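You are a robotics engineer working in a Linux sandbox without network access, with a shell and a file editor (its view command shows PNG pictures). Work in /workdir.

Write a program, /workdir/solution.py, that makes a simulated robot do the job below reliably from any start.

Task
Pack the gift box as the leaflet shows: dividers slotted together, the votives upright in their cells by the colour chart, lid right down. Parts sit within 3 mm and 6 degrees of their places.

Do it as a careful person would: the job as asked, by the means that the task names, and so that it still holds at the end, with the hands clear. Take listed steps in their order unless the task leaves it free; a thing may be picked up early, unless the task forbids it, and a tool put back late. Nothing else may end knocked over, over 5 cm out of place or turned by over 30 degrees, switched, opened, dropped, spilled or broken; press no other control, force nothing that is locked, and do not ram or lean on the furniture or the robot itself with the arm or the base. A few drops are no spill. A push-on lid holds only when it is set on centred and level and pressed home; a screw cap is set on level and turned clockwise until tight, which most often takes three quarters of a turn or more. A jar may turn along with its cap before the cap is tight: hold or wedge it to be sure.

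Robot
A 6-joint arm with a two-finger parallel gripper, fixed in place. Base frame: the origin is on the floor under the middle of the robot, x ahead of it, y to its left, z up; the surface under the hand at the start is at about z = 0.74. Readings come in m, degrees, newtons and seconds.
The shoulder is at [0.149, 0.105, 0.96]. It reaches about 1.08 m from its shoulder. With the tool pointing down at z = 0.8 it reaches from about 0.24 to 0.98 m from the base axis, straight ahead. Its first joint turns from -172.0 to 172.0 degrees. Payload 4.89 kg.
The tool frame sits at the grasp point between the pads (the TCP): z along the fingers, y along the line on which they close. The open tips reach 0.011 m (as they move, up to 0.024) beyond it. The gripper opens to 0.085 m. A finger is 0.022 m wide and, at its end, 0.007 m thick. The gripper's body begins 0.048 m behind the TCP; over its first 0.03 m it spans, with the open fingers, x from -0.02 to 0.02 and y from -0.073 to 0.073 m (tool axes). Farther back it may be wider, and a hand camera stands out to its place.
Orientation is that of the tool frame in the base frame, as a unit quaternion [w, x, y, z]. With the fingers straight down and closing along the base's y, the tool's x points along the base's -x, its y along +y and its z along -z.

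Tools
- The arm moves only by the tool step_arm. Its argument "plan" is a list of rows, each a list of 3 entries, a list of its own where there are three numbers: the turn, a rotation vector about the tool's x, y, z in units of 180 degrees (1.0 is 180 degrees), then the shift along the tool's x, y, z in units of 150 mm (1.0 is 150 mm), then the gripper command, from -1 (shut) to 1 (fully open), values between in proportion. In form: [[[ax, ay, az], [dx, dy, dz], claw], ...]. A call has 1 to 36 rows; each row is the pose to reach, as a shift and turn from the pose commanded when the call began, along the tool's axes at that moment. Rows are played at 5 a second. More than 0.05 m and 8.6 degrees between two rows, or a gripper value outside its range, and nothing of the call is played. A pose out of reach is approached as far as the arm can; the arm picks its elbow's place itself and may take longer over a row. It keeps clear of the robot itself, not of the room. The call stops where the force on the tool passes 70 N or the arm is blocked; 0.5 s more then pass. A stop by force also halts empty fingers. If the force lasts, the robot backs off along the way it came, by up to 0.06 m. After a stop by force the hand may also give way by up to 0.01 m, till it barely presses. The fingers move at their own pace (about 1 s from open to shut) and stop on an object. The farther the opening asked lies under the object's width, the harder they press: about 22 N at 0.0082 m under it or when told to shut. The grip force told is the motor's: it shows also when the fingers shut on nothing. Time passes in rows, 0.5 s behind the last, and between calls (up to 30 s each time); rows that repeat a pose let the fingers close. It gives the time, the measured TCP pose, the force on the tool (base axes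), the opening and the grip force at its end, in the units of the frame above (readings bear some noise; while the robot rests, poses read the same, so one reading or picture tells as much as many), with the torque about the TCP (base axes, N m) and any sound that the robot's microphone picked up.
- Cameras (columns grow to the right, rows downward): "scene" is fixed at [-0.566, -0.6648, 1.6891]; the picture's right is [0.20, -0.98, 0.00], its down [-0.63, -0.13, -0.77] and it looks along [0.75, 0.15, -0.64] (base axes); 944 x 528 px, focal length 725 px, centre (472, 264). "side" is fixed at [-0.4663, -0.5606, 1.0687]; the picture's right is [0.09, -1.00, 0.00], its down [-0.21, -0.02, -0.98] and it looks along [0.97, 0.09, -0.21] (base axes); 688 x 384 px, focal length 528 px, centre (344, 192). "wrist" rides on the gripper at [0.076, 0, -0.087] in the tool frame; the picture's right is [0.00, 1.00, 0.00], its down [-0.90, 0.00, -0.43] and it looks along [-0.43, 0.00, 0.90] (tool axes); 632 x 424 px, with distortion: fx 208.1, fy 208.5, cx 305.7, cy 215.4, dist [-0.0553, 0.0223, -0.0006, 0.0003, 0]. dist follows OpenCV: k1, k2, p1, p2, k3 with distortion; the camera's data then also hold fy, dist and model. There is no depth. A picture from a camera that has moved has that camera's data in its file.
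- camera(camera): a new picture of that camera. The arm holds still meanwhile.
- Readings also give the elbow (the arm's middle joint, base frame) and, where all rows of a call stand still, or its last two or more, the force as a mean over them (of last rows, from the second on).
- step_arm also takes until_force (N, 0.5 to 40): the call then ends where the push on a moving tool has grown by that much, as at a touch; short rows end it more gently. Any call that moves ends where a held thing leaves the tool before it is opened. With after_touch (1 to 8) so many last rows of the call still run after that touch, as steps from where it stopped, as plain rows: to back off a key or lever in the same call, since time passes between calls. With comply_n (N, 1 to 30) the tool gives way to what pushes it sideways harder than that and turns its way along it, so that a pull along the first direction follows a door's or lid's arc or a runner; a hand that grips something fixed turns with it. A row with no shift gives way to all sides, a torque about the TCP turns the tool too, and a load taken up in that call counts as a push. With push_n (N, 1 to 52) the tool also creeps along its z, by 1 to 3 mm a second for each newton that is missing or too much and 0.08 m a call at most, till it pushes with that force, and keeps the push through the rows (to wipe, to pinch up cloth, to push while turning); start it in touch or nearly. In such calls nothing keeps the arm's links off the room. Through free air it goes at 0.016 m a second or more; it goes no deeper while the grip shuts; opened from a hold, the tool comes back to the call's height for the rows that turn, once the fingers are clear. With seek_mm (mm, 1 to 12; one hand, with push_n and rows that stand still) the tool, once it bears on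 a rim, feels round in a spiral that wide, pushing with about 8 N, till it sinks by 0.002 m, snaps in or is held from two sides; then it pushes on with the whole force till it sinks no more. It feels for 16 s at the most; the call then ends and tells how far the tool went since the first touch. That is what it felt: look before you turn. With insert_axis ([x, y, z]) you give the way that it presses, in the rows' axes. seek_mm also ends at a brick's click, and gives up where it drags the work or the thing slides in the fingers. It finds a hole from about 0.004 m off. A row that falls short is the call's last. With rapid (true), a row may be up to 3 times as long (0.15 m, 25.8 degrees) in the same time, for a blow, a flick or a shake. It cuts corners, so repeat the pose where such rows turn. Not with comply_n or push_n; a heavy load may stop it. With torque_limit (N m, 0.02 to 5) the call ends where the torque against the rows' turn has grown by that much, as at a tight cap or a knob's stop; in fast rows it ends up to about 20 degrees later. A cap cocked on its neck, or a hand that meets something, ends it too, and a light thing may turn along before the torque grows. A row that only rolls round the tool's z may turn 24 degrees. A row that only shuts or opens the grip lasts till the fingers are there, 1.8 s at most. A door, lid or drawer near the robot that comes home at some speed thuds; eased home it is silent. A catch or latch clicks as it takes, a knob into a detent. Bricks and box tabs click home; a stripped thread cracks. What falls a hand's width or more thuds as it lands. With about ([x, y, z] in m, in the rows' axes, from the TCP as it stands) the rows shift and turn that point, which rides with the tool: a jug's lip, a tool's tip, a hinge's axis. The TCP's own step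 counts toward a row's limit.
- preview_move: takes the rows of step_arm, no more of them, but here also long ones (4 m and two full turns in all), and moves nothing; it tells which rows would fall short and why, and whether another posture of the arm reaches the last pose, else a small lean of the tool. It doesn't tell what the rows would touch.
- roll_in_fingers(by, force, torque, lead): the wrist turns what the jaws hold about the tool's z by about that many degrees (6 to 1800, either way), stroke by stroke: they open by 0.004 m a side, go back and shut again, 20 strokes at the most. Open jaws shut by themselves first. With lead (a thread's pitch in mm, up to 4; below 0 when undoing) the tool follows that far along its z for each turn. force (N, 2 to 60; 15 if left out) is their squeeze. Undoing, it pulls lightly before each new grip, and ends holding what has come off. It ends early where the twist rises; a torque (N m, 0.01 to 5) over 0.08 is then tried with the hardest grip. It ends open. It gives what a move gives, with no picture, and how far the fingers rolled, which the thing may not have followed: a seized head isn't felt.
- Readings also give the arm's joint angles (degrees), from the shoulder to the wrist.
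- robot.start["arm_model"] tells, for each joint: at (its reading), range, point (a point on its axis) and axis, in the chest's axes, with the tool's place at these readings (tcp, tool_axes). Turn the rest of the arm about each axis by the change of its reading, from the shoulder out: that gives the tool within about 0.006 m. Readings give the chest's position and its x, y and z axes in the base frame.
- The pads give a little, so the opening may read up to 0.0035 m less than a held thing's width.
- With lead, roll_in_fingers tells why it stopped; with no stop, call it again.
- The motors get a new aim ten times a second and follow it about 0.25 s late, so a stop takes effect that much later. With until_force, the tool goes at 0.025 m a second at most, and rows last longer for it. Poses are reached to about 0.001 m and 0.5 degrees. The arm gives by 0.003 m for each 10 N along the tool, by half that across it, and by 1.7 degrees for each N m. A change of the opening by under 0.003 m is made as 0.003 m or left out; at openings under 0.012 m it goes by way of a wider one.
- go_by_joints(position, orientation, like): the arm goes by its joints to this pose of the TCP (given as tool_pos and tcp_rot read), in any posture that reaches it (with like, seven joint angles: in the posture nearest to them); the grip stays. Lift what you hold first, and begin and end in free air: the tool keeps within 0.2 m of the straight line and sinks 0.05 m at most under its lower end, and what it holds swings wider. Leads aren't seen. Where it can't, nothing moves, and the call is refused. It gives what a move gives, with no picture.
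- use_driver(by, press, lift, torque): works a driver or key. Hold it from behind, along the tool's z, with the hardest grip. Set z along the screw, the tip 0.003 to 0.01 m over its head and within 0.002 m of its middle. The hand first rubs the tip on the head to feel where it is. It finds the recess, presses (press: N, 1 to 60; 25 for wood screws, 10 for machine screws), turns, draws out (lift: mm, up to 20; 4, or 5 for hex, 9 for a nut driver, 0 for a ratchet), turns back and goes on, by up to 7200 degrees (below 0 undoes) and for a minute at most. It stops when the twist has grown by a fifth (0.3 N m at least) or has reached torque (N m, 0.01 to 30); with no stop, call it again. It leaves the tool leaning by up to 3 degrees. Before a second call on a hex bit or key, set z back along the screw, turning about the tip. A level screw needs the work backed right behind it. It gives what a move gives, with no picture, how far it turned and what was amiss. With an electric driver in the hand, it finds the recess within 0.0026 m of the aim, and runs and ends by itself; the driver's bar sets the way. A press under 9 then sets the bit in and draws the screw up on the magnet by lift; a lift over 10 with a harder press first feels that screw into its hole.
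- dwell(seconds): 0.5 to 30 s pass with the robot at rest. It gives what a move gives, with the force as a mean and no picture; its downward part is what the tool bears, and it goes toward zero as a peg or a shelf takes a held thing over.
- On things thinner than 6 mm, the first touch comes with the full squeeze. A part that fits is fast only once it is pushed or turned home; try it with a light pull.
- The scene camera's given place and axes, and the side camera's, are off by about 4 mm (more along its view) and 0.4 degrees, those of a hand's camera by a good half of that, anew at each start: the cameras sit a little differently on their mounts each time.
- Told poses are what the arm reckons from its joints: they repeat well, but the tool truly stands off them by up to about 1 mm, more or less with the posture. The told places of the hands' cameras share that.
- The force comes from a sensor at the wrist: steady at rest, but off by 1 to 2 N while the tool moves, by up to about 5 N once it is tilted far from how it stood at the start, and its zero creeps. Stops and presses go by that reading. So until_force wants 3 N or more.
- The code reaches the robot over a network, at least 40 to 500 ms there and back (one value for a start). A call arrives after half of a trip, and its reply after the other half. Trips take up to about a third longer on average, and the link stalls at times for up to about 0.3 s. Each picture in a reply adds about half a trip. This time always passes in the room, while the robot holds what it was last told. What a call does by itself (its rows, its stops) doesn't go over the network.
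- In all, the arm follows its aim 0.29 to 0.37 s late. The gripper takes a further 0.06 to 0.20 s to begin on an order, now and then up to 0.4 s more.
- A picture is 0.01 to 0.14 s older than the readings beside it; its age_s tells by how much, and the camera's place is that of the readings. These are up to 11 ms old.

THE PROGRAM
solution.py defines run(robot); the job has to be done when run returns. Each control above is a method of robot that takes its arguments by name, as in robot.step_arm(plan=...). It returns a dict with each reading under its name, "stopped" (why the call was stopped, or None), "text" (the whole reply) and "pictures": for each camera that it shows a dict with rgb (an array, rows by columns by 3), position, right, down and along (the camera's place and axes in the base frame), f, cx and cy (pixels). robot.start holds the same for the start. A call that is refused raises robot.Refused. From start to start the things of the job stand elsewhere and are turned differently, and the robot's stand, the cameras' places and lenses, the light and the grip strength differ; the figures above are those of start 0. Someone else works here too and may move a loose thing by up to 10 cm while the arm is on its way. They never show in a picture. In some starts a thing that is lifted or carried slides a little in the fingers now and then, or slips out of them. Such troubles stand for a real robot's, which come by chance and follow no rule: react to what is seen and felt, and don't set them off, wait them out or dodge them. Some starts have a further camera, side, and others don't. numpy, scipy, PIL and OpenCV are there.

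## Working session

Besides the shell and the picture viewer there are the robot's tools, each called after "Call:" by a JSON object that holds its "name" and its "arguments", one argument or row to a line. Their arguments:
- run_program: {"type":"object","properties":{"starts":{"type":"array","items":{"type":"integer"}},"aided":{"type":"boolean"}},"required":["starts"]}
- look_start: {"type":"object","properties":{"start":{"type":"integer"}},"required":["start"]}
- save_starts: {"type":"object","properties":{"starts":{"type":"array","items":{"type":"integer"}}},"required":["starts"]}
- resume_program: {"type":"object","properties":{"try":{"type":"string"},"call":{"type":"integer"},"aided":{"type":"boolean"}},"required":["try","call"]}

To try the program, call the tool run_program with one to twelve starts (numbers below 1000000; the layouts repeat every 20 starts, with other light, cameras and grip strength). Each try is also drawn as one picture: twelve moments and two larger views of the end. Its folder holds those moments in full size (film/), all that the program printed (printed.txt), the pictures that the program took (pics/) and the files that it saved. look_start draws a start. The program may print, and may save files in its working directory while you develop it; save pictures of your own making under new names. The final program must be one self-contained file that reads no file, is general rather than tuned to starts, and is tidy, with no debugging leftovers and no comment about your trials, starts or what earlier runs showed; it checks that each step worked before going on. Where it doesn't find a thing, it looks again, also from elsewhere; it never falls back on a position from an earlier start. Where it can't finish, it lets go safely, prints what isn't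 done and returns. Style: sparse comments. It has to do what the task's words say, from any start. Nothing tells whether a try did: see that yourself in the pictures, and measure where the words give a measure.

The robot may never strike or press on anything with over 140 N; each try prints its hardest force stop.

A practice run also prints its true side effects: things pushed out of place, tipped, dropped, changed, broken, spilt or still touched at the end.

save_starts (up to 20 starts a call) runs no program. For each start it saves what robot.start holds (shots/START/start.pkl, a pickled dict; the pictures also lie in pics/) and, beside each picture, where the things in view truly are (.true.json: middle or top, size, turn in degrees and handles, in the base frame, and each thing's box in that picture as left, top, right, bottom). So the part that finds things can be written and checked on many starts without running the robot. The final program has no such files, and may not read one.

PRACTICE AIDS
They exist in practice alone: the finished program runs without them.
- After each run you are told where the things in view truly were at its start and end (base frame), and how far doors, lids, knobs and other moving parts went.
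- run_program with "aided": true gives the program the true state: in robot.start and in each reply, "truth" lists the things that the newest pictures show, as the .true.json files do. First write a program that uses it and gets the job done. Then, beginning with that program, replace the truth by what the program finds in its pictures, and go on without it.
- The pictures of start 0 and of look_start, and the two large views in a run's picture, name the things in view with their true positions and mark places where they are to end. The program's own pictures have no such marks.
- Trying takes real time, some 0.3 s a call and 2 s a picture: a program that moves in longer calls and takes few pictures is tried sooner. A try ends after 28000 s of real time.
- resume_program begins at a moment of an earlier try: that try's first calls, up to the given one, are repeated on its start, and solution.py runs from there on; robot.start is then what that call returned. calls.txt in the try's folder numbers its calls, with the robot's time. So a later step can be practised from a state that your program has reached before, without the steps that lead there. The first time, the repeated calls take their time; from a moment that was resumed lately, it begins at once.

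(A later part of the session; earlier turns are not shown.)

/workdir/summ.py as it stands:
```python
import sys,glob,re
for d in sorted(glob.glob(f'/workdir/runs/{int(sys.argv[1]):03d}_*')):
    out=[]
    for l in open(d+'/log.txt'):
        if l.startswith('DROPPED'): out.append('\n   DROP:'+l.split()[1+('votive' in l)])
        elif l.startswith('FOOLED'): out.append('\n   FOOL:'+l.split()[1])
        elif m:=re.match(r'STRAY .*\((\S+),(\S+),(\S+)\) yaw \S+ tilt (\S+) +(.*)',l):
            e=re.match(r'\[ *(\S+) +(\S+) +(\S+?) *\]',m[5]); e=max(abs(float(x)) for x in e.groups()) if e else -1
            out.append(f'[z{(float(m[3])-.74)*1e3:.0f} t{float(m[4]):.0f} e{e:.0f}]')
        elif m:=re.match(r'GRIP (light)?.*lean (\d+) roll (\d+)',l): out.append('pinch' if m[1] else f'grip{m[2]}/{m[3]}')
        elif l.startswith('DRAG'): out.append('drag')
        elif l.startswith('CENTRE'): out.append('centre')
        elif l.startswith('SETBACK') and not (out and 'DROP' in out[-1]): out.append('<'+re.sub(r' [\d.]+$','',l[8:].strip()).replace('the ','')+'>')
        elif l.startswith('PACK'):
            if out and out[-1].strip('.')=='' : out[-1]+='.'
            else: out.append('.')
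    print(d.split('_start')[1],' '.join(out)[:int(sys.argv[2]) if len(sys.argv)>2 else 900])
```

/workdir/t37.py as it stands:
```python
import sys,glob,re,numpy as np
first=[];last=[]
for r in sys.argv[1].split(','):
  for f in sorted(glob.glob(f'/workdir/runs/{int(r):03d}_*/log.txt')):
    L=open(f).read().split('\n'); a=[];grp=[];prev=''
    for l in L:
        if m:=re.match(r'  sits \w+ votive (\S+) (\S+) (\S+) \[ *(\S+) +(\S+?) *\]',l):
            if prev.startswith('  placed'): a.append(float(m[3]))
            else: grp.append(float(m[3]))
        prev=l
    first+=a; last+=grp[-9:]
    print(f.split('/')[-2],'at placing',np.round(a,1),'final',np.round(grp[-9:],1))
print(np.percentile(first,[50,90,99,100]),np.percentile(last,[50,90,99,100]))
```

Call:
{"name": "run_program", "arguments": {
  "starts": [81,85,86,87,88,89,90,91,92,93,94,95],
  "aided": true
}}

```text
start 81: the program ran to its end; ended at 479 s after 262 calls; force stops 0; side effects: none; picture: runs/034_start81/film.png
truly, at the start (base frame, m): gift box middle [0.372, -0.367, 0.76], turned 72.0 degrees; card divider middle [0.516, -0.163, 0.767], turned -153.0 degrees; card divider middle [0.534, -0.199, 0.767], turned -153.0 degrees; card divider middle [0.553, -0.234, 0.767], turned -153.0 degrees; card divider middle [0.571, -0.27, 0.767], turned -153.0 degrees; votive middle [0.199, -0.425, 0.768], turned -139.0 degrees; votive middle [0.435, -0.526, 0.768], turned 1.0 degrees; votive middle [0.397, -0.609, 0.768], turned -118.0 degrees; votive middle [0.138, -0.523, 0.768], turned 17.0 degrees; votive middle [0.246, -0.557, 0.768], turned 148.0 degrees; votive middle [0.199, -0.613, 0.768], turned -98.0 degrees; votive middle [0.067, -0.745, 0.768], turned 64.0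 degrees; votive middle [0.157, -0.703, 0.768], turned 175.0 degrees; votive middle [0.32, -0.764, 0.768], turned -25.0 degrees; gift lid middle [0.702, -0.037, 0.782], turned 86.0 degrees
truly, at the end (base frame, m): gift box middle [0.376, -0.368, 0.76], turned 72.0 degrees; card divider middle [0.399, -0.375, 0.763], turned 72.0 degrees; card divider middle [0.353, -0.36, 0.763], turned 72.0 degrees; card divider middle [0.369, -0.39, 0.763], turned 162.0 degrees; card divider middle [0.384, -0.345, 0.763], turned 162.0 degrees; votive middle [0.376, -0.367, 0.776], turned -124.0 degrees; votive middle [0.407, -0.428, 0.776], turned 1.0 degrees; votive middle [0.346, -0.308, 0.776], turned -118.0 degrees; votive middle [0.362, -0.414, 0.776], turned 47.0 degrees; votive middle [0.437, -0.337, 0.776], turned 163.0 degrees; votive middle [0.332, -0.354, 0.776], turned -82.0 degrees; votive middle [0.317, -0.399, 0.776], turned 94.0 degrees; votive middle [0.391, -0.323, 0.776], turned -155.0 degrees; votive middle [0.423, -0.383, 0.776], turned -10.0 degrees; gift lid middle [0.376, -0.368, 0.79], turned 72.0 degrees; divider rack middle [0.544, -0.216, 0.751], turned -153.0 degrees
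The box is packed and its lid is down.

start 85: the program ran to its end; ended at 428 s after 262 calls; force stops 0; side effects: none; picture: runs/034_start85/film.png
truly, at the start (base frame, m): gift box middle [0.461, -0.317, 0.76], turned 30.0 degrees; card divider middle [0.506, -0.051, 0.767], turned -142.0 degrees; card divider middle [0.531, -0.083, 0.767], turned -142.0 degrees; card divider middle [0.556, -0.114, 0.767], turned -142.0 degrees; card divider middle [0.58, -0.146, 0.767], turned -142.0 degrees; votive middle [0.206, -0.359, 0.768], turned 46.0 degrees; votive middle [0.319, -0.456, 0.768], turned 55.0 degrees; votive middle [0.421, -0.493, 0.768], turned -92.0 degrees; votive middle [0.154, -0.433, 0.768], turned 54.0 degrees; votive middle [0.271, -0.342, 0.768], turned 42.0 degrees; votive middle [0.386, -0.558, 0.768], turned 76.0 degrees; votive middle [0.081, -0.567, 0.768], turned -12.0 degrees; votive middle [0.182, -0.551, 0.768], turned 172.0 degrees; votive middle [0.257, -0.655, 0.768], turned -86.0 degrees; gift lid middle [0.815, -0.091, 0.782], turned -140.0 degrees; divider rack middle [0.543, -0.099, 0.751], turned -142.0 degrees
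truly, at the end (base frame, m): gift box middle [0.461, -0.319, 0.76], turned 30.0 degrees; card divider middle [0.473, -0.34, 0.763], turned -150.0 degrees; card divider middle [0.449, -0.298, 0.763], turned -150.0 degrees; card divider middle [0.441, -0.33, 0.763], turned 120.0 degrees; card divider middle [0.482, -0.307, 0.763], turned 120.0 degrees; votive middle [0.479, -0.255, 0.776], turned 61.0 degrees; votive middle [0.461, -0.319, 0.776], turned 101.0 degrees; votive middle [0.444, -0.384, 0.776], turned -47.0 degrees; votive middle [0.437, -0.278, 0.776], turned 114.0 degrees; votive middle [0.525, -0.337, 0.776], turned 86.0 degrees; votive middle [0.42, -0.342, 0.776], turned 121.0 degrees; votive middle [0.397, -0.301, 0.776], turned 63.0 degrees; votive middle [0.484, -0.361, 0.776], turned -114.0 degrees; votive middle [0.502, -0.295, 0.776], turned -26.0 degrees; gift lid middle [0.461, -0.319, 0.79], turned -150.0 degrees; leaflet middle [0.722, -0.462, 0.873], turned -145.0 degrees
The box is packed and its lid is down.

start 86: the program ran to its end; ended at 487 s after 264 calls; force stops 0; side effects: none; picture: runs/034_start86/film.png
truly, at the start (base frame, m): gift box middle [0.505, -0.424, 0.76], turned 64.0 degrees; card divider middle [0.65, -0.224, 0.767], turned -152.0 degrees; card divider middle [0.669, -0.26, 0.767], turned -152.0 degrees; card divider middle [0.688, -0.295, 0.767], turned -152.0 degrees; card divider middle [0.707, -0.33, 0.767], turned -152.0 degrees; votive middle [0.314, -0.46, 0.768], turned -20.0 degrees; votive middle [0.441, -0.568, 0.768], turned 55.0 degrees; votive middle [0.484, -0.62, 0.768], turned -48.0 degrees; votive middle [0.237, -0.505, 0.768], turned 142.0 degrees; votive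 middle [0.375, -0.524, 0.768], turned 75.0 degrees; votive middle [0.427, -0.739, 0.768], turned -103.0 degrees; votive middle [0.233, -0.599, 0.768], turned 148.0 degrees; votive middle [0.242, -0.731, 0.768], turned 166.0 degrees; votive middle [0.353, -0.692, 0.768], turned 90.0 degrees; gift lid middle [0.858, -0.113, 0.782], turned -99.0 degrees; divider rack middle [0.678, -0.277, 0.751], turned -152.0 degrees
truly, at the end (base frame, m): gift box middle [0.504, -0.427, 0.76], turned 63.0 degrees; card divider middle [0.526, -0.438, 0.763], turned 63.0 degrees; card divider middle [0.483, -0.417, 0.763], turned 63.0 degrees; card divider middle [0.494, -0.449, 0.763], turned 154.0 degrees; card divider middle [0.515, -0.406, 0.763], turned 153.0 degrees; votive middle [0.503, -0.427, 0.776], turned -20.0 degrees; votive middle [0.525, -0.492, 0.776], turned 55.0 degrees; votive middle [0.483, -0.363, 0.776], turned -63.0 degrees; votive middle [0.482, -0.47, 0.776], turned 142.0 degrees; votive middle [0.568, -0.406, 0.776], turned 75.0 degrees; votive middle [0.461, -0.406, 0.776], turned -103.0 degrees; votive middle [0.525, -0.386, 0.776], turned 163.0 degrees; votive middle [0.44, -0.449, 0.776], turned -179.0 degrees; votive middle [0.547, -0.449, 0.776], turned 91.0 degrees; gift lid middle [0.505, -0.428, 0.79], turned -117.0 degrees; leaflet middle [0.728, -0.594, 0.873], turned -131.0 degrees
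The box is packed and its lid is down.

start 87: the program ran to its end; ended at 584 s after 320 calls; force stops 0; side effects: none; picture: runs/034_start87/film.png
truly, at the start (base frame, m): gift box middle [0.587, -0.408, 0.76], turned -133.0 degrees; card divider middle [0.692, -0.235, 0.767], turned -147.0 degrees; card divider middle [0.714, -0.268, 0.767], turned -147.0 degrees; card divider middle [0.736, -0.302, 0.767], turned -147.0 degrees; card divider middle [0.758, -0.335, 0.767], turned -147.0 degrees; votive middle [0.424, -0.36, 0.768], turned -87.0 degrees; votive middle [0.408, -0.458, 0.768], turned -26.0 degrees; votive middle [0.536, -0.547, 0.768], turned -55.0 degrees; votive middle [0.307, -0.507, 0.768], turned -31.0 degrees; votive middle [0.403, -0.574, 0.768], turned 115.0 degrees; votive middle [0.486, -0.63, 0.768], turned -161.0 degrees; votive middle [0.233, -0.68, 0.768], turned 128.0 degrees; votive middle [0.342, -0.661, 0.768], turned -176.0 degrees; votive middle [0.403, -0.731, 0.768], turned 132.0 degrees; gift lid middle [0.96, -0.19, 0.782], turned -132.0 degrees
truly, at the end (base frame, m): gift box middle [0.587, -0.409, 0.76], turned -133.0 degrees; card divider middle [0.57, -0.427, 0.763], turned 137.0 degrees; card divider middle [0.603, -0.392, 0.763], turned 137.0 degrees; votive middle [0.586, -0.409, 0.776], turned -117.0 degrees; votive middle [0.584, -0.343, 0.776], turned 35.0 degrees; votive middle [0.589, -0.477, 0.776], turned -84.0 degrees; votive middle [0.552, -0.378, 0.776], turned -46.0 degrees; votive middle [0.553, -0.444, 0.776], turned 100.0 degrees; votive middle [0.654, -0.408, 0.776], turned 169.0 degrees; votive middle [0.519, -0.412, 0.776], turned 127.0 degrees; votive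 middle [0.62, -0.442, 0.776], turned 169.0 degrees; votive middle [0.619, -0.375, 0.776], turned 117.0 degrees; gift lid middle [0.587, -0.41, 0.79], turned -133.0 degrees; divider rack middle [0.725, -0.285, 0.751], turned -147.0 degrees; leaflet middle [0.805, -0.588, 0.873], turned -126.0 degrees; colour chart middle [0.515, -0.796, 0.809], turned -114.0 degrees
Setback: the divider (slots down) slipped out of the fingers.
Setback: the lid is not where it was.
Setback: the lid slipped out of the fingers.
The box is packed and its lid is down.

start 88: the program ran to its end; ended at 544 s after 327 calls; force stops 0; side effects: none; picture: runs/034_start88/film.png
truly, at the start (base frame, m): gift box middle [0.354, -0.313, 0.76], turned -2.0 degrees; card divider middle [0.465, -0.115, 0.767], turned -127.0 degrees; card divider middle [0.497, -0.139, 0.767], turned -127.0 degrees; card divider middle [0.529, -0.163, 0.767], turned -127.0 degrees; card divider middle [0.561, -0.187, 0.767], turned -127.0 degrees; votive middle [0.202, -0.376, 0.768], turned 47.0 degrees; votive middle [0.241, -0.461, 0.768], turned -165.0 degrees; votive middle [0.309, -0.507, 0.768], turned 4.0 degrees; votive middle [0.141, -0.414, 0.768], turned -168.0 degrees; votive middle [0.25, -0.577, 0.768], turned -116.0 degrees; votive middle [0.332, -0.626, 0.768], turned 21.0 degrees; votive middle [0.177, -0.514, 0.768], turned 10.0 degrees; votive middle [0.084, -0.476, 0.768], turned 59.0 degrees; votive middle [0.122, -0.552, 0.768], turned 134.0 degrees; gift lid middle [0.775, -0.075, 0.782], turned 142.0 degrees; leaflet middle [0.645, -0.519, 0.873], turned -123.0 degrees
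truly, at the end (base frame, m): gift box middle [0.356, -0.315, 0.76], turned -3.0 degrees; card divider middle [0.38, -0.316, 0.763], turned 87.0 degrees; card divider middle [0.332, -0.314, 0.763], turned 87.0 degrees; card divider middle [0.355, -0.339, 0.763], turned 177.0 degrees; card divider middle [0.357, -0.291, 0.763], turned 177.0 degrees; votive middle [0.401, -0.366, 0.776], turned 92.0 degrees; votive middle [0.356, -0.315, 0.776], turned -135.0 degrees; votive middle [0.311, -0.266, 0.776], turned 34.0 degrees; votive middle [0.407, -0.27, 0.776], turned -130.0 degrees; votive middle [0.353, -0.363, 0.776], turned -60.0 degrees; votive middle [0.309, -0.313, 0.776], turned 51.0 degrees; votive middle [0.403, -0.318, 0.776], turned 128.0 degrees; votive middle [0.358, -0.269, 0.776], turned 104.0 degrees; votive middle [0.306, -0.361, 0.776], turned 179.0 degrees; gift lid middle [0.356, -0.315, 0.79], turned 87.0 degrees; divider rack middle [0.513, -0.151, 0.751], turned -127.0 degrees
Setback: the blue votive is not where it was.
Setback: the blue votive slipped out of the fingers.
The box is packed and its lid is down.

start 89: the program ran to its end; ended at 541 s after 266 calls; force stops 0; side effects: none; picture: runs/034_start89/film.png
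truly, at the start (base frame, m): gift box middle [0.445, -0.329, 0.76], turned 63.0 degrees; card divider middle [0.508, -0.097, 0.767], turned -141.0 degrees; card divider middle [0.533, -0.128, 0.767], turned -141.0 degrees; card divider middle [0.558, -0.159, 0.767], turned -141.0 degrees; card divider middle [0.583, -0.19, 0.767], turned -141.0 degrees; votive middle [0.298, -0.411, 0.768], turned -122.0 degrees; votive middle [0.366, -0.476, 0.768], turned -10.0 degrees; votive middle [0.436, -0.568, 0.768], turned -110.0 degrees; votive middle [0.233, -0.462, 0.768], turned 80.0 degrees; votive middle [0.272, -0.585, 0.768], turned -116.0 degrees; votive middle [0.35, -0.626, 0.768], turned 82.0 degrees; votive middle [0.14, -0.542, 0.768], turned 94.0 degrees; votive middle [0.202, -0.683, 0.768], turned 41.0 degrees; votive middle [0.286, -0.695, 0.768], turned -49.0 degrees; gift lid middle [0.822, -0.074, 0.782], turned 134.0 degrees
truly, at the end (base frame, m): gift box middle [0.444, -0.332, 0.76], turned 62.0 degrees; card divider middle [0.465, -0.343, 0.763], turned 62.0 degrees; card divider middle [0.423, -0.321, 0.763], turned 62.0 degrees; card divider middle [0.433, -0.353, 0.763], turned 152.0 degrees; card divider middle [0.455, -0.31, 0.763], turned 152.0 degrees; votive middle [0.444, -0.331, 0.776], turned -122.0 degrees; votive middle [0.463, -0.396, 0.776], turned -24.0 degrees; votive middle [0.423, -0.268, 0.776], turned -125.0 degrees; votive middle [0.508, -0.313, 0.776], turned 79.0 degrees; votive middle [0.421, -0.374, 0.776], turned -116.0 degrees; votive middle [0.401, -0.309, 0.776], turned 82.0 degrees; votive middle [0.486, -0.354, 0.776], turned 108.0 degrees; votive middle [0.378, -0.352, 0.776], turned 56.0 degrees; votive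 middle [0.466, -0.29, 0.776], turned -42.0 degrees; gift lid middle [0.444, -0.332, 0.79], turned 62.0 degrees; divider rack middle [0.546, -0.144, 0.751], turned -141.0 degrees
The box is packed and its lid is down.

start 90: the program ran to its end; ended at 490 s after 282 calls; force stops 0; side effects: none; picture: runs/034_start90/film.png
truly, at the start (base frame, m): gift box middle [0.448, -0.226, 0.76], turned -157.0 degrees; card divider middle [0.65, -0.082, 0.767], turned -144.0 degrees; card divider middle [0.674, -0.114, 0.767], turned -144.0 degrees; card divider middle [0.697, -0.146, 0.767], turned -144.0 degrees; card divider middle [0.721, -0.178, 0.767], turned -144.0 degrees; votive middle [0.267, -0.327, 0.768], turned -114.0 degrees; votive middle [0.372, -0.363, 0.768], turned 53.0 degrees; votive middle [0.517, -0.402, 0.768], turned 56.0 degrees; votive middle [0.221, -0.403, 0.768], turned -173.0 degrees; votive middle [0.326, -0.466, 0.768], turned 84.0 degrees; votive middle [0.421, -0.436, 0.768], turned 90.0 degrees; votive middle [0.157, -0.497, 0.768], turned 64.0 degrees; votive middle [0.258, -0.538, 0.768], turned 148.0 degrees; votive middle [0.239, -0.615, 0.768], turned -174.0 degrees; gift lid middle [0.848, 0.049, 0.782], turned 175.0 degrees; divider rack middle [0.685, -0.13, 0.751], turned -144.0 degrees
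truly, at the end (base frame, m): gift box middle [0.446, -0.226, 0.76], turned -158.0 degrees; card divider middle [0.455, -0.248, 0.763], turned -158.0 degrees; card divider middle [0.436, -0.204, 0.763], turned -158.0 degrees; card divider middle [0.423, -0.235, 0.763], turned 112.0 degrees; card divider middle [0.468, -0.217, 0.763], turned 112.0 degrees; votive middle [0.471, -0.164, 0.776], turned -69.0 degrees; votive middle [0.42, -0.287, 0.776], turned 113.0 degrees; votive middle [0.447, -0.226, 0.776], turned 86.0 degrees; votive middle [0.428, -0.182, 0.776], turned -127.0 degrees; votive middle [0.402, -0.244, 0.776], turned 130.0 degrees; votive middle [0.507, -0.252, 0.776], turned 120.0 degrees; votive middle [0.489, -0.207, 0.776], turned 124.0 degrees; votive middle [0.464, -0.27, 0.776], turned -152.0 degrees; votive middle [0.384, -0.199, 0.776], turned -114.0 degrees; gift lid middle [0.445, -0.226, 0.79], turned 112.0 degrees; divider rack middle [0.685, -0.13, 0.751], turned -144.0 degrees
Setback: the blue votive slipped out of the fingers.
The box is packed and its lid is down.

start 91: the program ran to its end; ended at 480 s after 284 calls; force stops 0; side effects: none; picture: runs/034_start91/film.png
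truly, at the start (base frame, m): gift box middle [0.606, -0.364, 0.76], turned -54.0 degrees; card divider middle [0.692, -0.189, 0.767], turned -135.0 degrees; card divider middle [0.72, -0.217, 0.767], turned -135.0 degrees; card divider middle [0.748, -0.245, 0.767], turned -135.0 degrees; card divider middle [0.777, -0.274, 0.767], turned -135.0 degrees; votive middle [0.381, -0.357, 0.768], turned -134.0 degrees; votive middle [0.46, -0.495, 0.768], turned -156.0 degrees; votive middle [0.594, -0.551, 0.768], turned -75.0 degrees; votive middle [0.338, -0.444, 0.768], turned 43.0 degrees; votive middle [0.391, -0.528, 0.768], turned -165.0 degrees; votive middle [0.48, -0.629, 0.768], turned -32.0 degrees; votive middle [0.288, -0.529, 0.768], turned -24.0 degrees; votive middle [0.313, -0.605, 0.768], turned -132.0 degrees; votive middle [0.39, -0.677, 0.768], turned -62.0 degrees; gift lid middle [0.891, 0.037, 0.782], turned -61.0 degrees
truly, at the end (base frame, m): gift box middle [0.609, -0.366, 0.76], turned -56.0 degrees; card divider middle [0.622, -0.386, 0.763], turned -146.0 degrees; card divider middle [0.595, -0.346, 0.763], turned -146.0 degrees; card divider middle [0.589, -0.38, 0.763], turned 124.0 degrees; card divider middle [0.629, -0.353, 0.763], turned 124.0 degrees; votive middle [0.622, -0.301, 0.776], turned -90.0 degrees; votive middle [0.609, -0.366, 0.776], turned -111.0 degrees; votive middle [0.597, -0.432, 0.776], turned -30.0 degrees; votive middle [0.57, -0.394, 0.776], turned 103.0 degrees; votive middle [0.675, -0.379, 0.776], turned -105.0 degrees; votive middle [0.582, -0.327, 0.776], turned 27.0 degrees; votive middle [0.636, -0.406, 0.776], turned 36.0 degrees; votive middle [0.543, -0.353, 0.776], turned -72.0 degrees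; votive middle [0.648, -0.34, 0.776], turned -2.0 degrees; gift lid middle [0.61, -0.366, 0.79], turned -146.0 degrees; divider rack middle [0.735, -0.232, 0.751], turned -135.0 degrees
Setback: the divider (slots down) slipped out of the fingers.
The box is packed and its lid is down.

start 92: the program ran to its end; ended at 448 s after 265 calls; force stops 0; side effects: none; picture: runs/034_start92/film.png
truly, at the start (base frame, m): gift box middle [0.416, -0.362, 0.76], turned 139.0 degrees; card divider middle [0.48, -0.169, 0.767], turned -129.0 degrees; card divider middle [0.511, -0.194, 0.767], turned -129.0 degrees; card divider middle [0.542, -0.219, 0.767], turned -129.0 degrees; card divider middle [0.573, -0.245, 0.767], turned -129.0 degrees; votive middle [0.234, -0.438, 0.768], turned 86.0 degrees; votive middle [0.358, -0.499, 0.768], turned 134.0 degrees; votive middle [0.357, -0.594, 0.768], turned 18.0 degrees; votive middle [0.201, -0.349, 0.768], turned -26.0 degrees; votive middle [0.149, -0.481, 0.768], turned 24.0 degrees; votive middle [0.291, -0.54, 0.768], turned 32.0 degrees; votive middle [0.034, -0.614, 0.768], turned -20.0 degrees; votive middle [0.201, -0.529, 0.768], turned 16.0 degrees; votive middle [0.285, -0.709, 0.768], turned -148.0 degrees; gift lid middle [0.769, -0.1, 0.782], turned -95.0 degrees; divider rack middle [0.527, -0.207, 0.751], turned -129.0 degrees
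truly, at the end (base frame, m): gift box middle [0.421, -0.363, 0.76], turned 140.0 degrees; card divider middle [0.439, -0.378, 0.763], turned 50.0 degrees; card divider middle [0.402, -0.347, 0.763], turned 50.0 degrees; card divider middle [0.405, -0.381, 0.763], turned 139.0 degrees; card divider middle [0.436, -0.344, 0.763], turned 140.0 degrees; votive middle [0.421, -0.363, 0.776], turned 72.0 degrees; votive middle [0.427, -0.43, 0.776], turned 119.0 degrees; votive middle [0.417, -0.295, 0.776], turned 3.0 degrees; votive middle [0.39, -0.398, 0.776], turned -41.0 degrees; votive middle [0.385, -0.332, 0.776], turned 24.0 degrees; votive middle [0.489, -0.357, 0.776], turned 17.0 degrees; votive middle [0.355, -0.369, 0.776], turned -5.0 degrees; votive middle [0.459, -0.394, 0.776], turned 16.0 degrees; votive middle [0.453, -0.327, 0.776], turned -148.0 degrees; gift lid middle [0.422, -0.363, 0.79], turned -130.0 degrees; divider rack middle [0.527, -0.207, 0.751], turned -129.0 degrees
The box is packed and its lid is down.

start 93: the program ran to its end; ended at 465 s after 267 calls; force stops 0; side effects: none; picture: runs/034_start93/film.png
truly, at the start (base frame, m): gift box middle [0.506, -0.323, 0.76], turned -130.0 degrees; card divider middle [0.541, -0.09, 0.767], turned -127.0 degrees; card divider middle [0.574, -0.113, 0.767], turned -127.0 degrees; card divider middle [0.606, -0.137, 0.767], turned -127.0 degrees; card divider middle [0.638, -0.161, 0.767], turned -127.0 degrees; votive middle [0.289, -0.312, 0.768], turned -142.0 degrees; votive middle [0.35, -0.411, 0.768], turned -57.0 degrees; votive middle [0.42, -0.451, 0.768], turned -28.0 degrees; votive middle [0.261, -0.45, 0.768], turned 41.0 degrees;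 votive middle [0.354, -0.499, 0.768], turned 122.0 degrees; votive middle [0.472, -0.611, 0.768], turned -178.0 degrees; votive middle [0.224, -0.518, 0.768], turned -139.0 degrees; votive middle [0.225, -0.676, 0.768], turned -145.0 degrees; votive middle [0.351, -0.623, 0.768], turned -134.0 degrees; gift lid middle [0.883, -0.037, 0.782], turned -77.0 degrees
truly, at the end (base frame, m): gift box middle [0.505, -0.326, 0.76], turned -130.0 degrees; card divider middle [0.524, -0.342, 0.763], turned 50.0 degrees; card divider middle [0.487, -0.311, 0.763], turned 50.0 degrees; card divider middle [0.49, -0.345, 0.763], turned 140.0 degrees; card divider middle [0.521, -0.308, 0.763], turned 140.0 degrees; votive middle [0.498, -0.259, 0.776], turned -172.0 degrees; votive middle [0.504, -0.326, 0.776], turned -87.0 degrees; votive middle [0.511, -0.394, 0.776], turned -58.0 degrees; votive middle [0.473, -0.364, 0.776], turned 26.0 degrees; votive middle [0.571, -0.321, 0.776], turned 107.0 degrees; votive middle [0.468, -0.296, 0.776], turned 167.0 degrees; votive middle [0.535, -0.291, 0.776], turned -139.0 degrees; votive middle [0.437, -0.332, 0.776], turned -144.0 degrees; votive middle [0.541, -0.357, 0.776], turned -149.0 degrees; gift lid middle [0.505, -0.327, 0.79], turned -130.0 degrees; leaflet middle [0.718, -0.446, 0.873], turned -144.0 degrees
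The box is packed and its lid is down.

start 94: the program ran to its end; ended at 443 s after 263 calls; force stops 0; side effects: none; picture: runs/034_start94/film.png
truly, at the start (base frame, m): gift box middle [0.361, -0.398, 0.76], turned 72.0 degrees; card divider middle [0.489, -0.224, 0.767], turned -106.0 degrees; card divider middle [0.527, -0.236, 0.767], turned -106.0 degrees; card divider middle [0.566, -0.247, 0.767], turned -106.0 degrees; card divider middle [0.604, -0.258, 0.767], turned -106.0 degrees; votive middle [0.168, -0.424, 0.768], turned 56.0 degrees; votive middle [0.225, -0.488, 0.768], turned 29.0 degrees; votive middle [0.298, -0.637, 0.768], turned -129.0 degrees; votive middle [0.093, -0.545, 0.768], turned 21.0 degrees; votive middle [0.286, -0.543, 0.768], turned 137.0 degrees; votive middle [0.216, -0.577, 0.768], turned 65.0 degrees; votive middle [0.089, -0.676, 0.768], turned -96.0 degrees; votive middle [0.161, -0.656, 0.768], turned -53.0 degrees; votive middle [0.192, -0.746, 0.768], turned -73.0 degrees; gift lid middle [0.756, -0.073, 0.782], turned -167.0 degrees
truly, at the end (base frame, m): gift box middle [0.362, -0.401, 0.76], turned 72.0 degrees; card divider middle [0.385, -0.408, 0.763], turned -108.0 degrees; card divider middle [0.34, -0.393, 0.763], turned -108.0 degrees; card divider middle [0.355, -0.424, 0.763], turned -18.0 degrees; card divider middle [0.37, -0.378, 0.763], turned -18.0 degrees; votive middle [0.362, -0.402, 0.776], turned 71.0 degrees; votive middle [0.393, -0.462, 0.776], turned 44.0 degrees; votive middle [0.332, -0.341, 0.776], turned -114.0 degrees; votive middle [0.318, -0.386, 0.776], turned 51.0 degrees; votive middle [0.423, -0.371, 0.776], turned 153.0 degrees;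 votive middle [0.347, -0.447, 0.776], turned 80.0 degrees; votive middle [0.303, -0.432, 0.776], turned -66.0 degrees; votive middle [0.408, -0.416, 0.776], turned -23.0 degrees; votive middle [0.377, -0.356, 0.776], turned -43.0 degrees; gift lid middle [0.363, -0.401, 0.79], turned 162.0 degrees; leaflet middle [0.608, -0.583, 0.873], turned -126.0 degrees
The box is packed and its lid is down.

start 95: the program ran to its end; ended at 476 s after 264 calls; force stops 0; side effects: none; picture: runs/034_start95/film.png
truly, at the start (base frame, m): gift box middle [0.54, -0.31, 0.76], turned 138.0 degrees; card divider middle [0.637, -0.11, 0.767], turned -154.0 degrees; card divider middle [0.654, -0.146, 0.767], turned -154.0 degrees; card divider middle [0.672, -0.181, 0.767], turned -154.0 degrees; card divider middle [0.69, -0.217, 0.767], turned -154.0 degrees; votive middle [0.42, -0.412, 0.768], turned -72.0 degrees; votive middle [0.458, -0.485, 0.768], turned -42.0 degrees; votive middle [0.516, -0.62, 0.768], turned 55.0 degrees; votive middle [0.318, -0.397, 0.768], turned 44.0 degrees; votive middle [0.284, -0.489, 0.768], turned 97.0 degrees; votive middle [0.427, -0.546, 0.768], turned 16.0 degrees; votive middle [0.217, -0.451, 0.768], turned 159.0 degrees; votive middle [0.291, -0.603, 0.768], turned 157.0 degrees; votive middle [0.365, -0.642, 0.768], turned -97.0 degrees; gift lid middle [0.832, 0.014, 0.782], turned 167.0 degrees; divider rack middle [0.663, -0.164, 0.751], turned -154.0 degrees
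truly, at the end (base frame, m): gift box middle [0.539, -0.312, 0.76], turned 137.0 degrees; card divider middle [0.557, -0.328, 0.763], turned 47.0 degrees; card divider middle [0.521, -0.295, 0.763], turned -133.0 degrees; card divider middle [0.523, -0.329, 0.763], turned 137.0 degrees; card divider middle [0.555, -0.294, 0.763], turned 137.0 degrees; votive middle [0.541, -0.379, 0.776], turned -101.0 degrees; votive middle [0.538, -0.312, 0.776], turned 33.0 degrees; votive middle [0.535, -0.245, 0.776], turned 116.0 degrees; votive middle [0.607, -0.309, 0.776], turned 104.0 degrees; votive middle [0.504, -0.28, 0.776], turned 172.0 degrees; votive middle [0.506, -0.347, 0.776], turned -14.0 degrees; votive middle [0.574, -0.344, 0.776], turned 145.0 degrees; votive middle [0.472, -0.314, 0.776], turned 143.0 degrees; votive middle [0.571, -0.277, 0.776], turned -22.0 degrees; gift lid middle [0.538, -0.312, 0.79], turned 137.0 degrees; divider rack middle [0.664, -0.164, 0.751], turned -154.0 degrees
The box is packed and its lid is down.
```

```bash
cd /workdir && python3 summ.py 34; python3 t36.py 34 | cut -c1-150; python3 t37.py 34 | tail -1; grep -h 'refit box' runs/034_*/log.txt | awk '{print $5}' | sort | uniq -c
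```

```text
81 ..............
85 ..............
86 ..............
87 ... <divider (slots down) slipped out of fingers> ............ <lid is not where it was> . <lid slipped out of fingers> .
88 ........ <blue votive is not where it was> [z-1 t1 e1] grip1/0 .. <blue votive slipped out of fingers> ......
89 ..............
90 ......... <blue votive slipped out of fingers> ......
91 .... <divider (slots down) slipped out of fingers> ...........
92 ..............
93 ..............
94 ..............
95 ..............
034_start81 t=476/476 votives [0.4 0.4 0.6 1.  1.  1.  1.2 1.6 1.7] tilt 0 cards [0.5 0.7 0.7 0.7] lid [ 0.  0. 30.] 0 0.0
034_start85 t=426/426 votives [0.  0.3 0.3 0.5 0.9 1.1 1.3 1.3 1.3] tilt 0 cards [0.4 0.4 1.1 0.4] lid [ 0.  0. 30.] 0 0.0
034_start86 t=485/485 votives [0.2 0.2 0.6 0.6 0.8 0.9 1.  1.2 1.6] tilt 0 cards [0.8 0.8 1.1 0.3] lid [ 1. -1. 30.] 0 0.0
034_start87 t=582/582 votives [0.7 0.9 1.  1.  1.4 1.5 1.5 1.6 1.9] tilt 0 cards [1.  0.6 1.  0.5] lid [ 0. -1. 30.] 0 0.0
034_start88 t=542/542 votives [0.  0.6 0.8 0.8 0.9 0.9 0.9 1.1 1.7] tilt 0 cards [0.3 0.3 0.3 0.3] lid [ 0.  0. 30.] 0 0.0
034_start89 t=538/538 votives [0.4 0.4 0.6 0.9 0.9 1.  1.1 1.4 1.5] tilt 0 cards [0.2 0.2 0.2 1. ] lid [ 0.  0. 30.] 0 0.0
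034_start90 t=488/488 votives [0.3 0.3 0.3 0.6 1.  1.2 1.2 1.4 1.7] tilt 0 cards [0.1 1.1 0.9 0.1] lid [-1.  0. 30.] 0 0.0
034_start91 t=478/478 votives [0.  0.3 0.3 0.6 0.6 0.9 0.9 1.2 1.4] tilt 0 cards [0.4 0.7 0.7 0.4] lid [ 1.  0. 30.] 0 0.0
034_start92 t=446/446 votives [0.  0.2 0.6 0.8 1.2 1.4 1.5 1.6 2. ] tilt 0 cards [0.4 1.  0.7 0.8] lid [ 1.  0. 30.] 0 0.0
034_start93 t=463/463 votives [0.6 0.8 0.8 0.8 1.  1.1 1.5 1.7 2. ] tilt 0 cards [1.  0.4 0.8 0.7] lid [ 0. -1. 30.] 0 0.0
034_start94 t=441/441 votives [0.4 0.6 0.7 0.7 1.  1.  1.1 1.2 1.4] tilt 0 cards [0.5 0.9 0.5 0.7] lid [ 1.  0. 30.] 0 0.0
034_start95 t=473/473 votives [0.5 0.5 0.5 0.5 0.5 0.5 0.9 1.  1.7] tilt 0 cards [0.6 1.  0.5 0.6] lid [-1.  0. 30.] 0 0.0
[0.88 1.55 1.98 2.04]
[0.7 1.3 1.7 1.8] [0.8   1.3   1.893 2.   ]
    370 1
```

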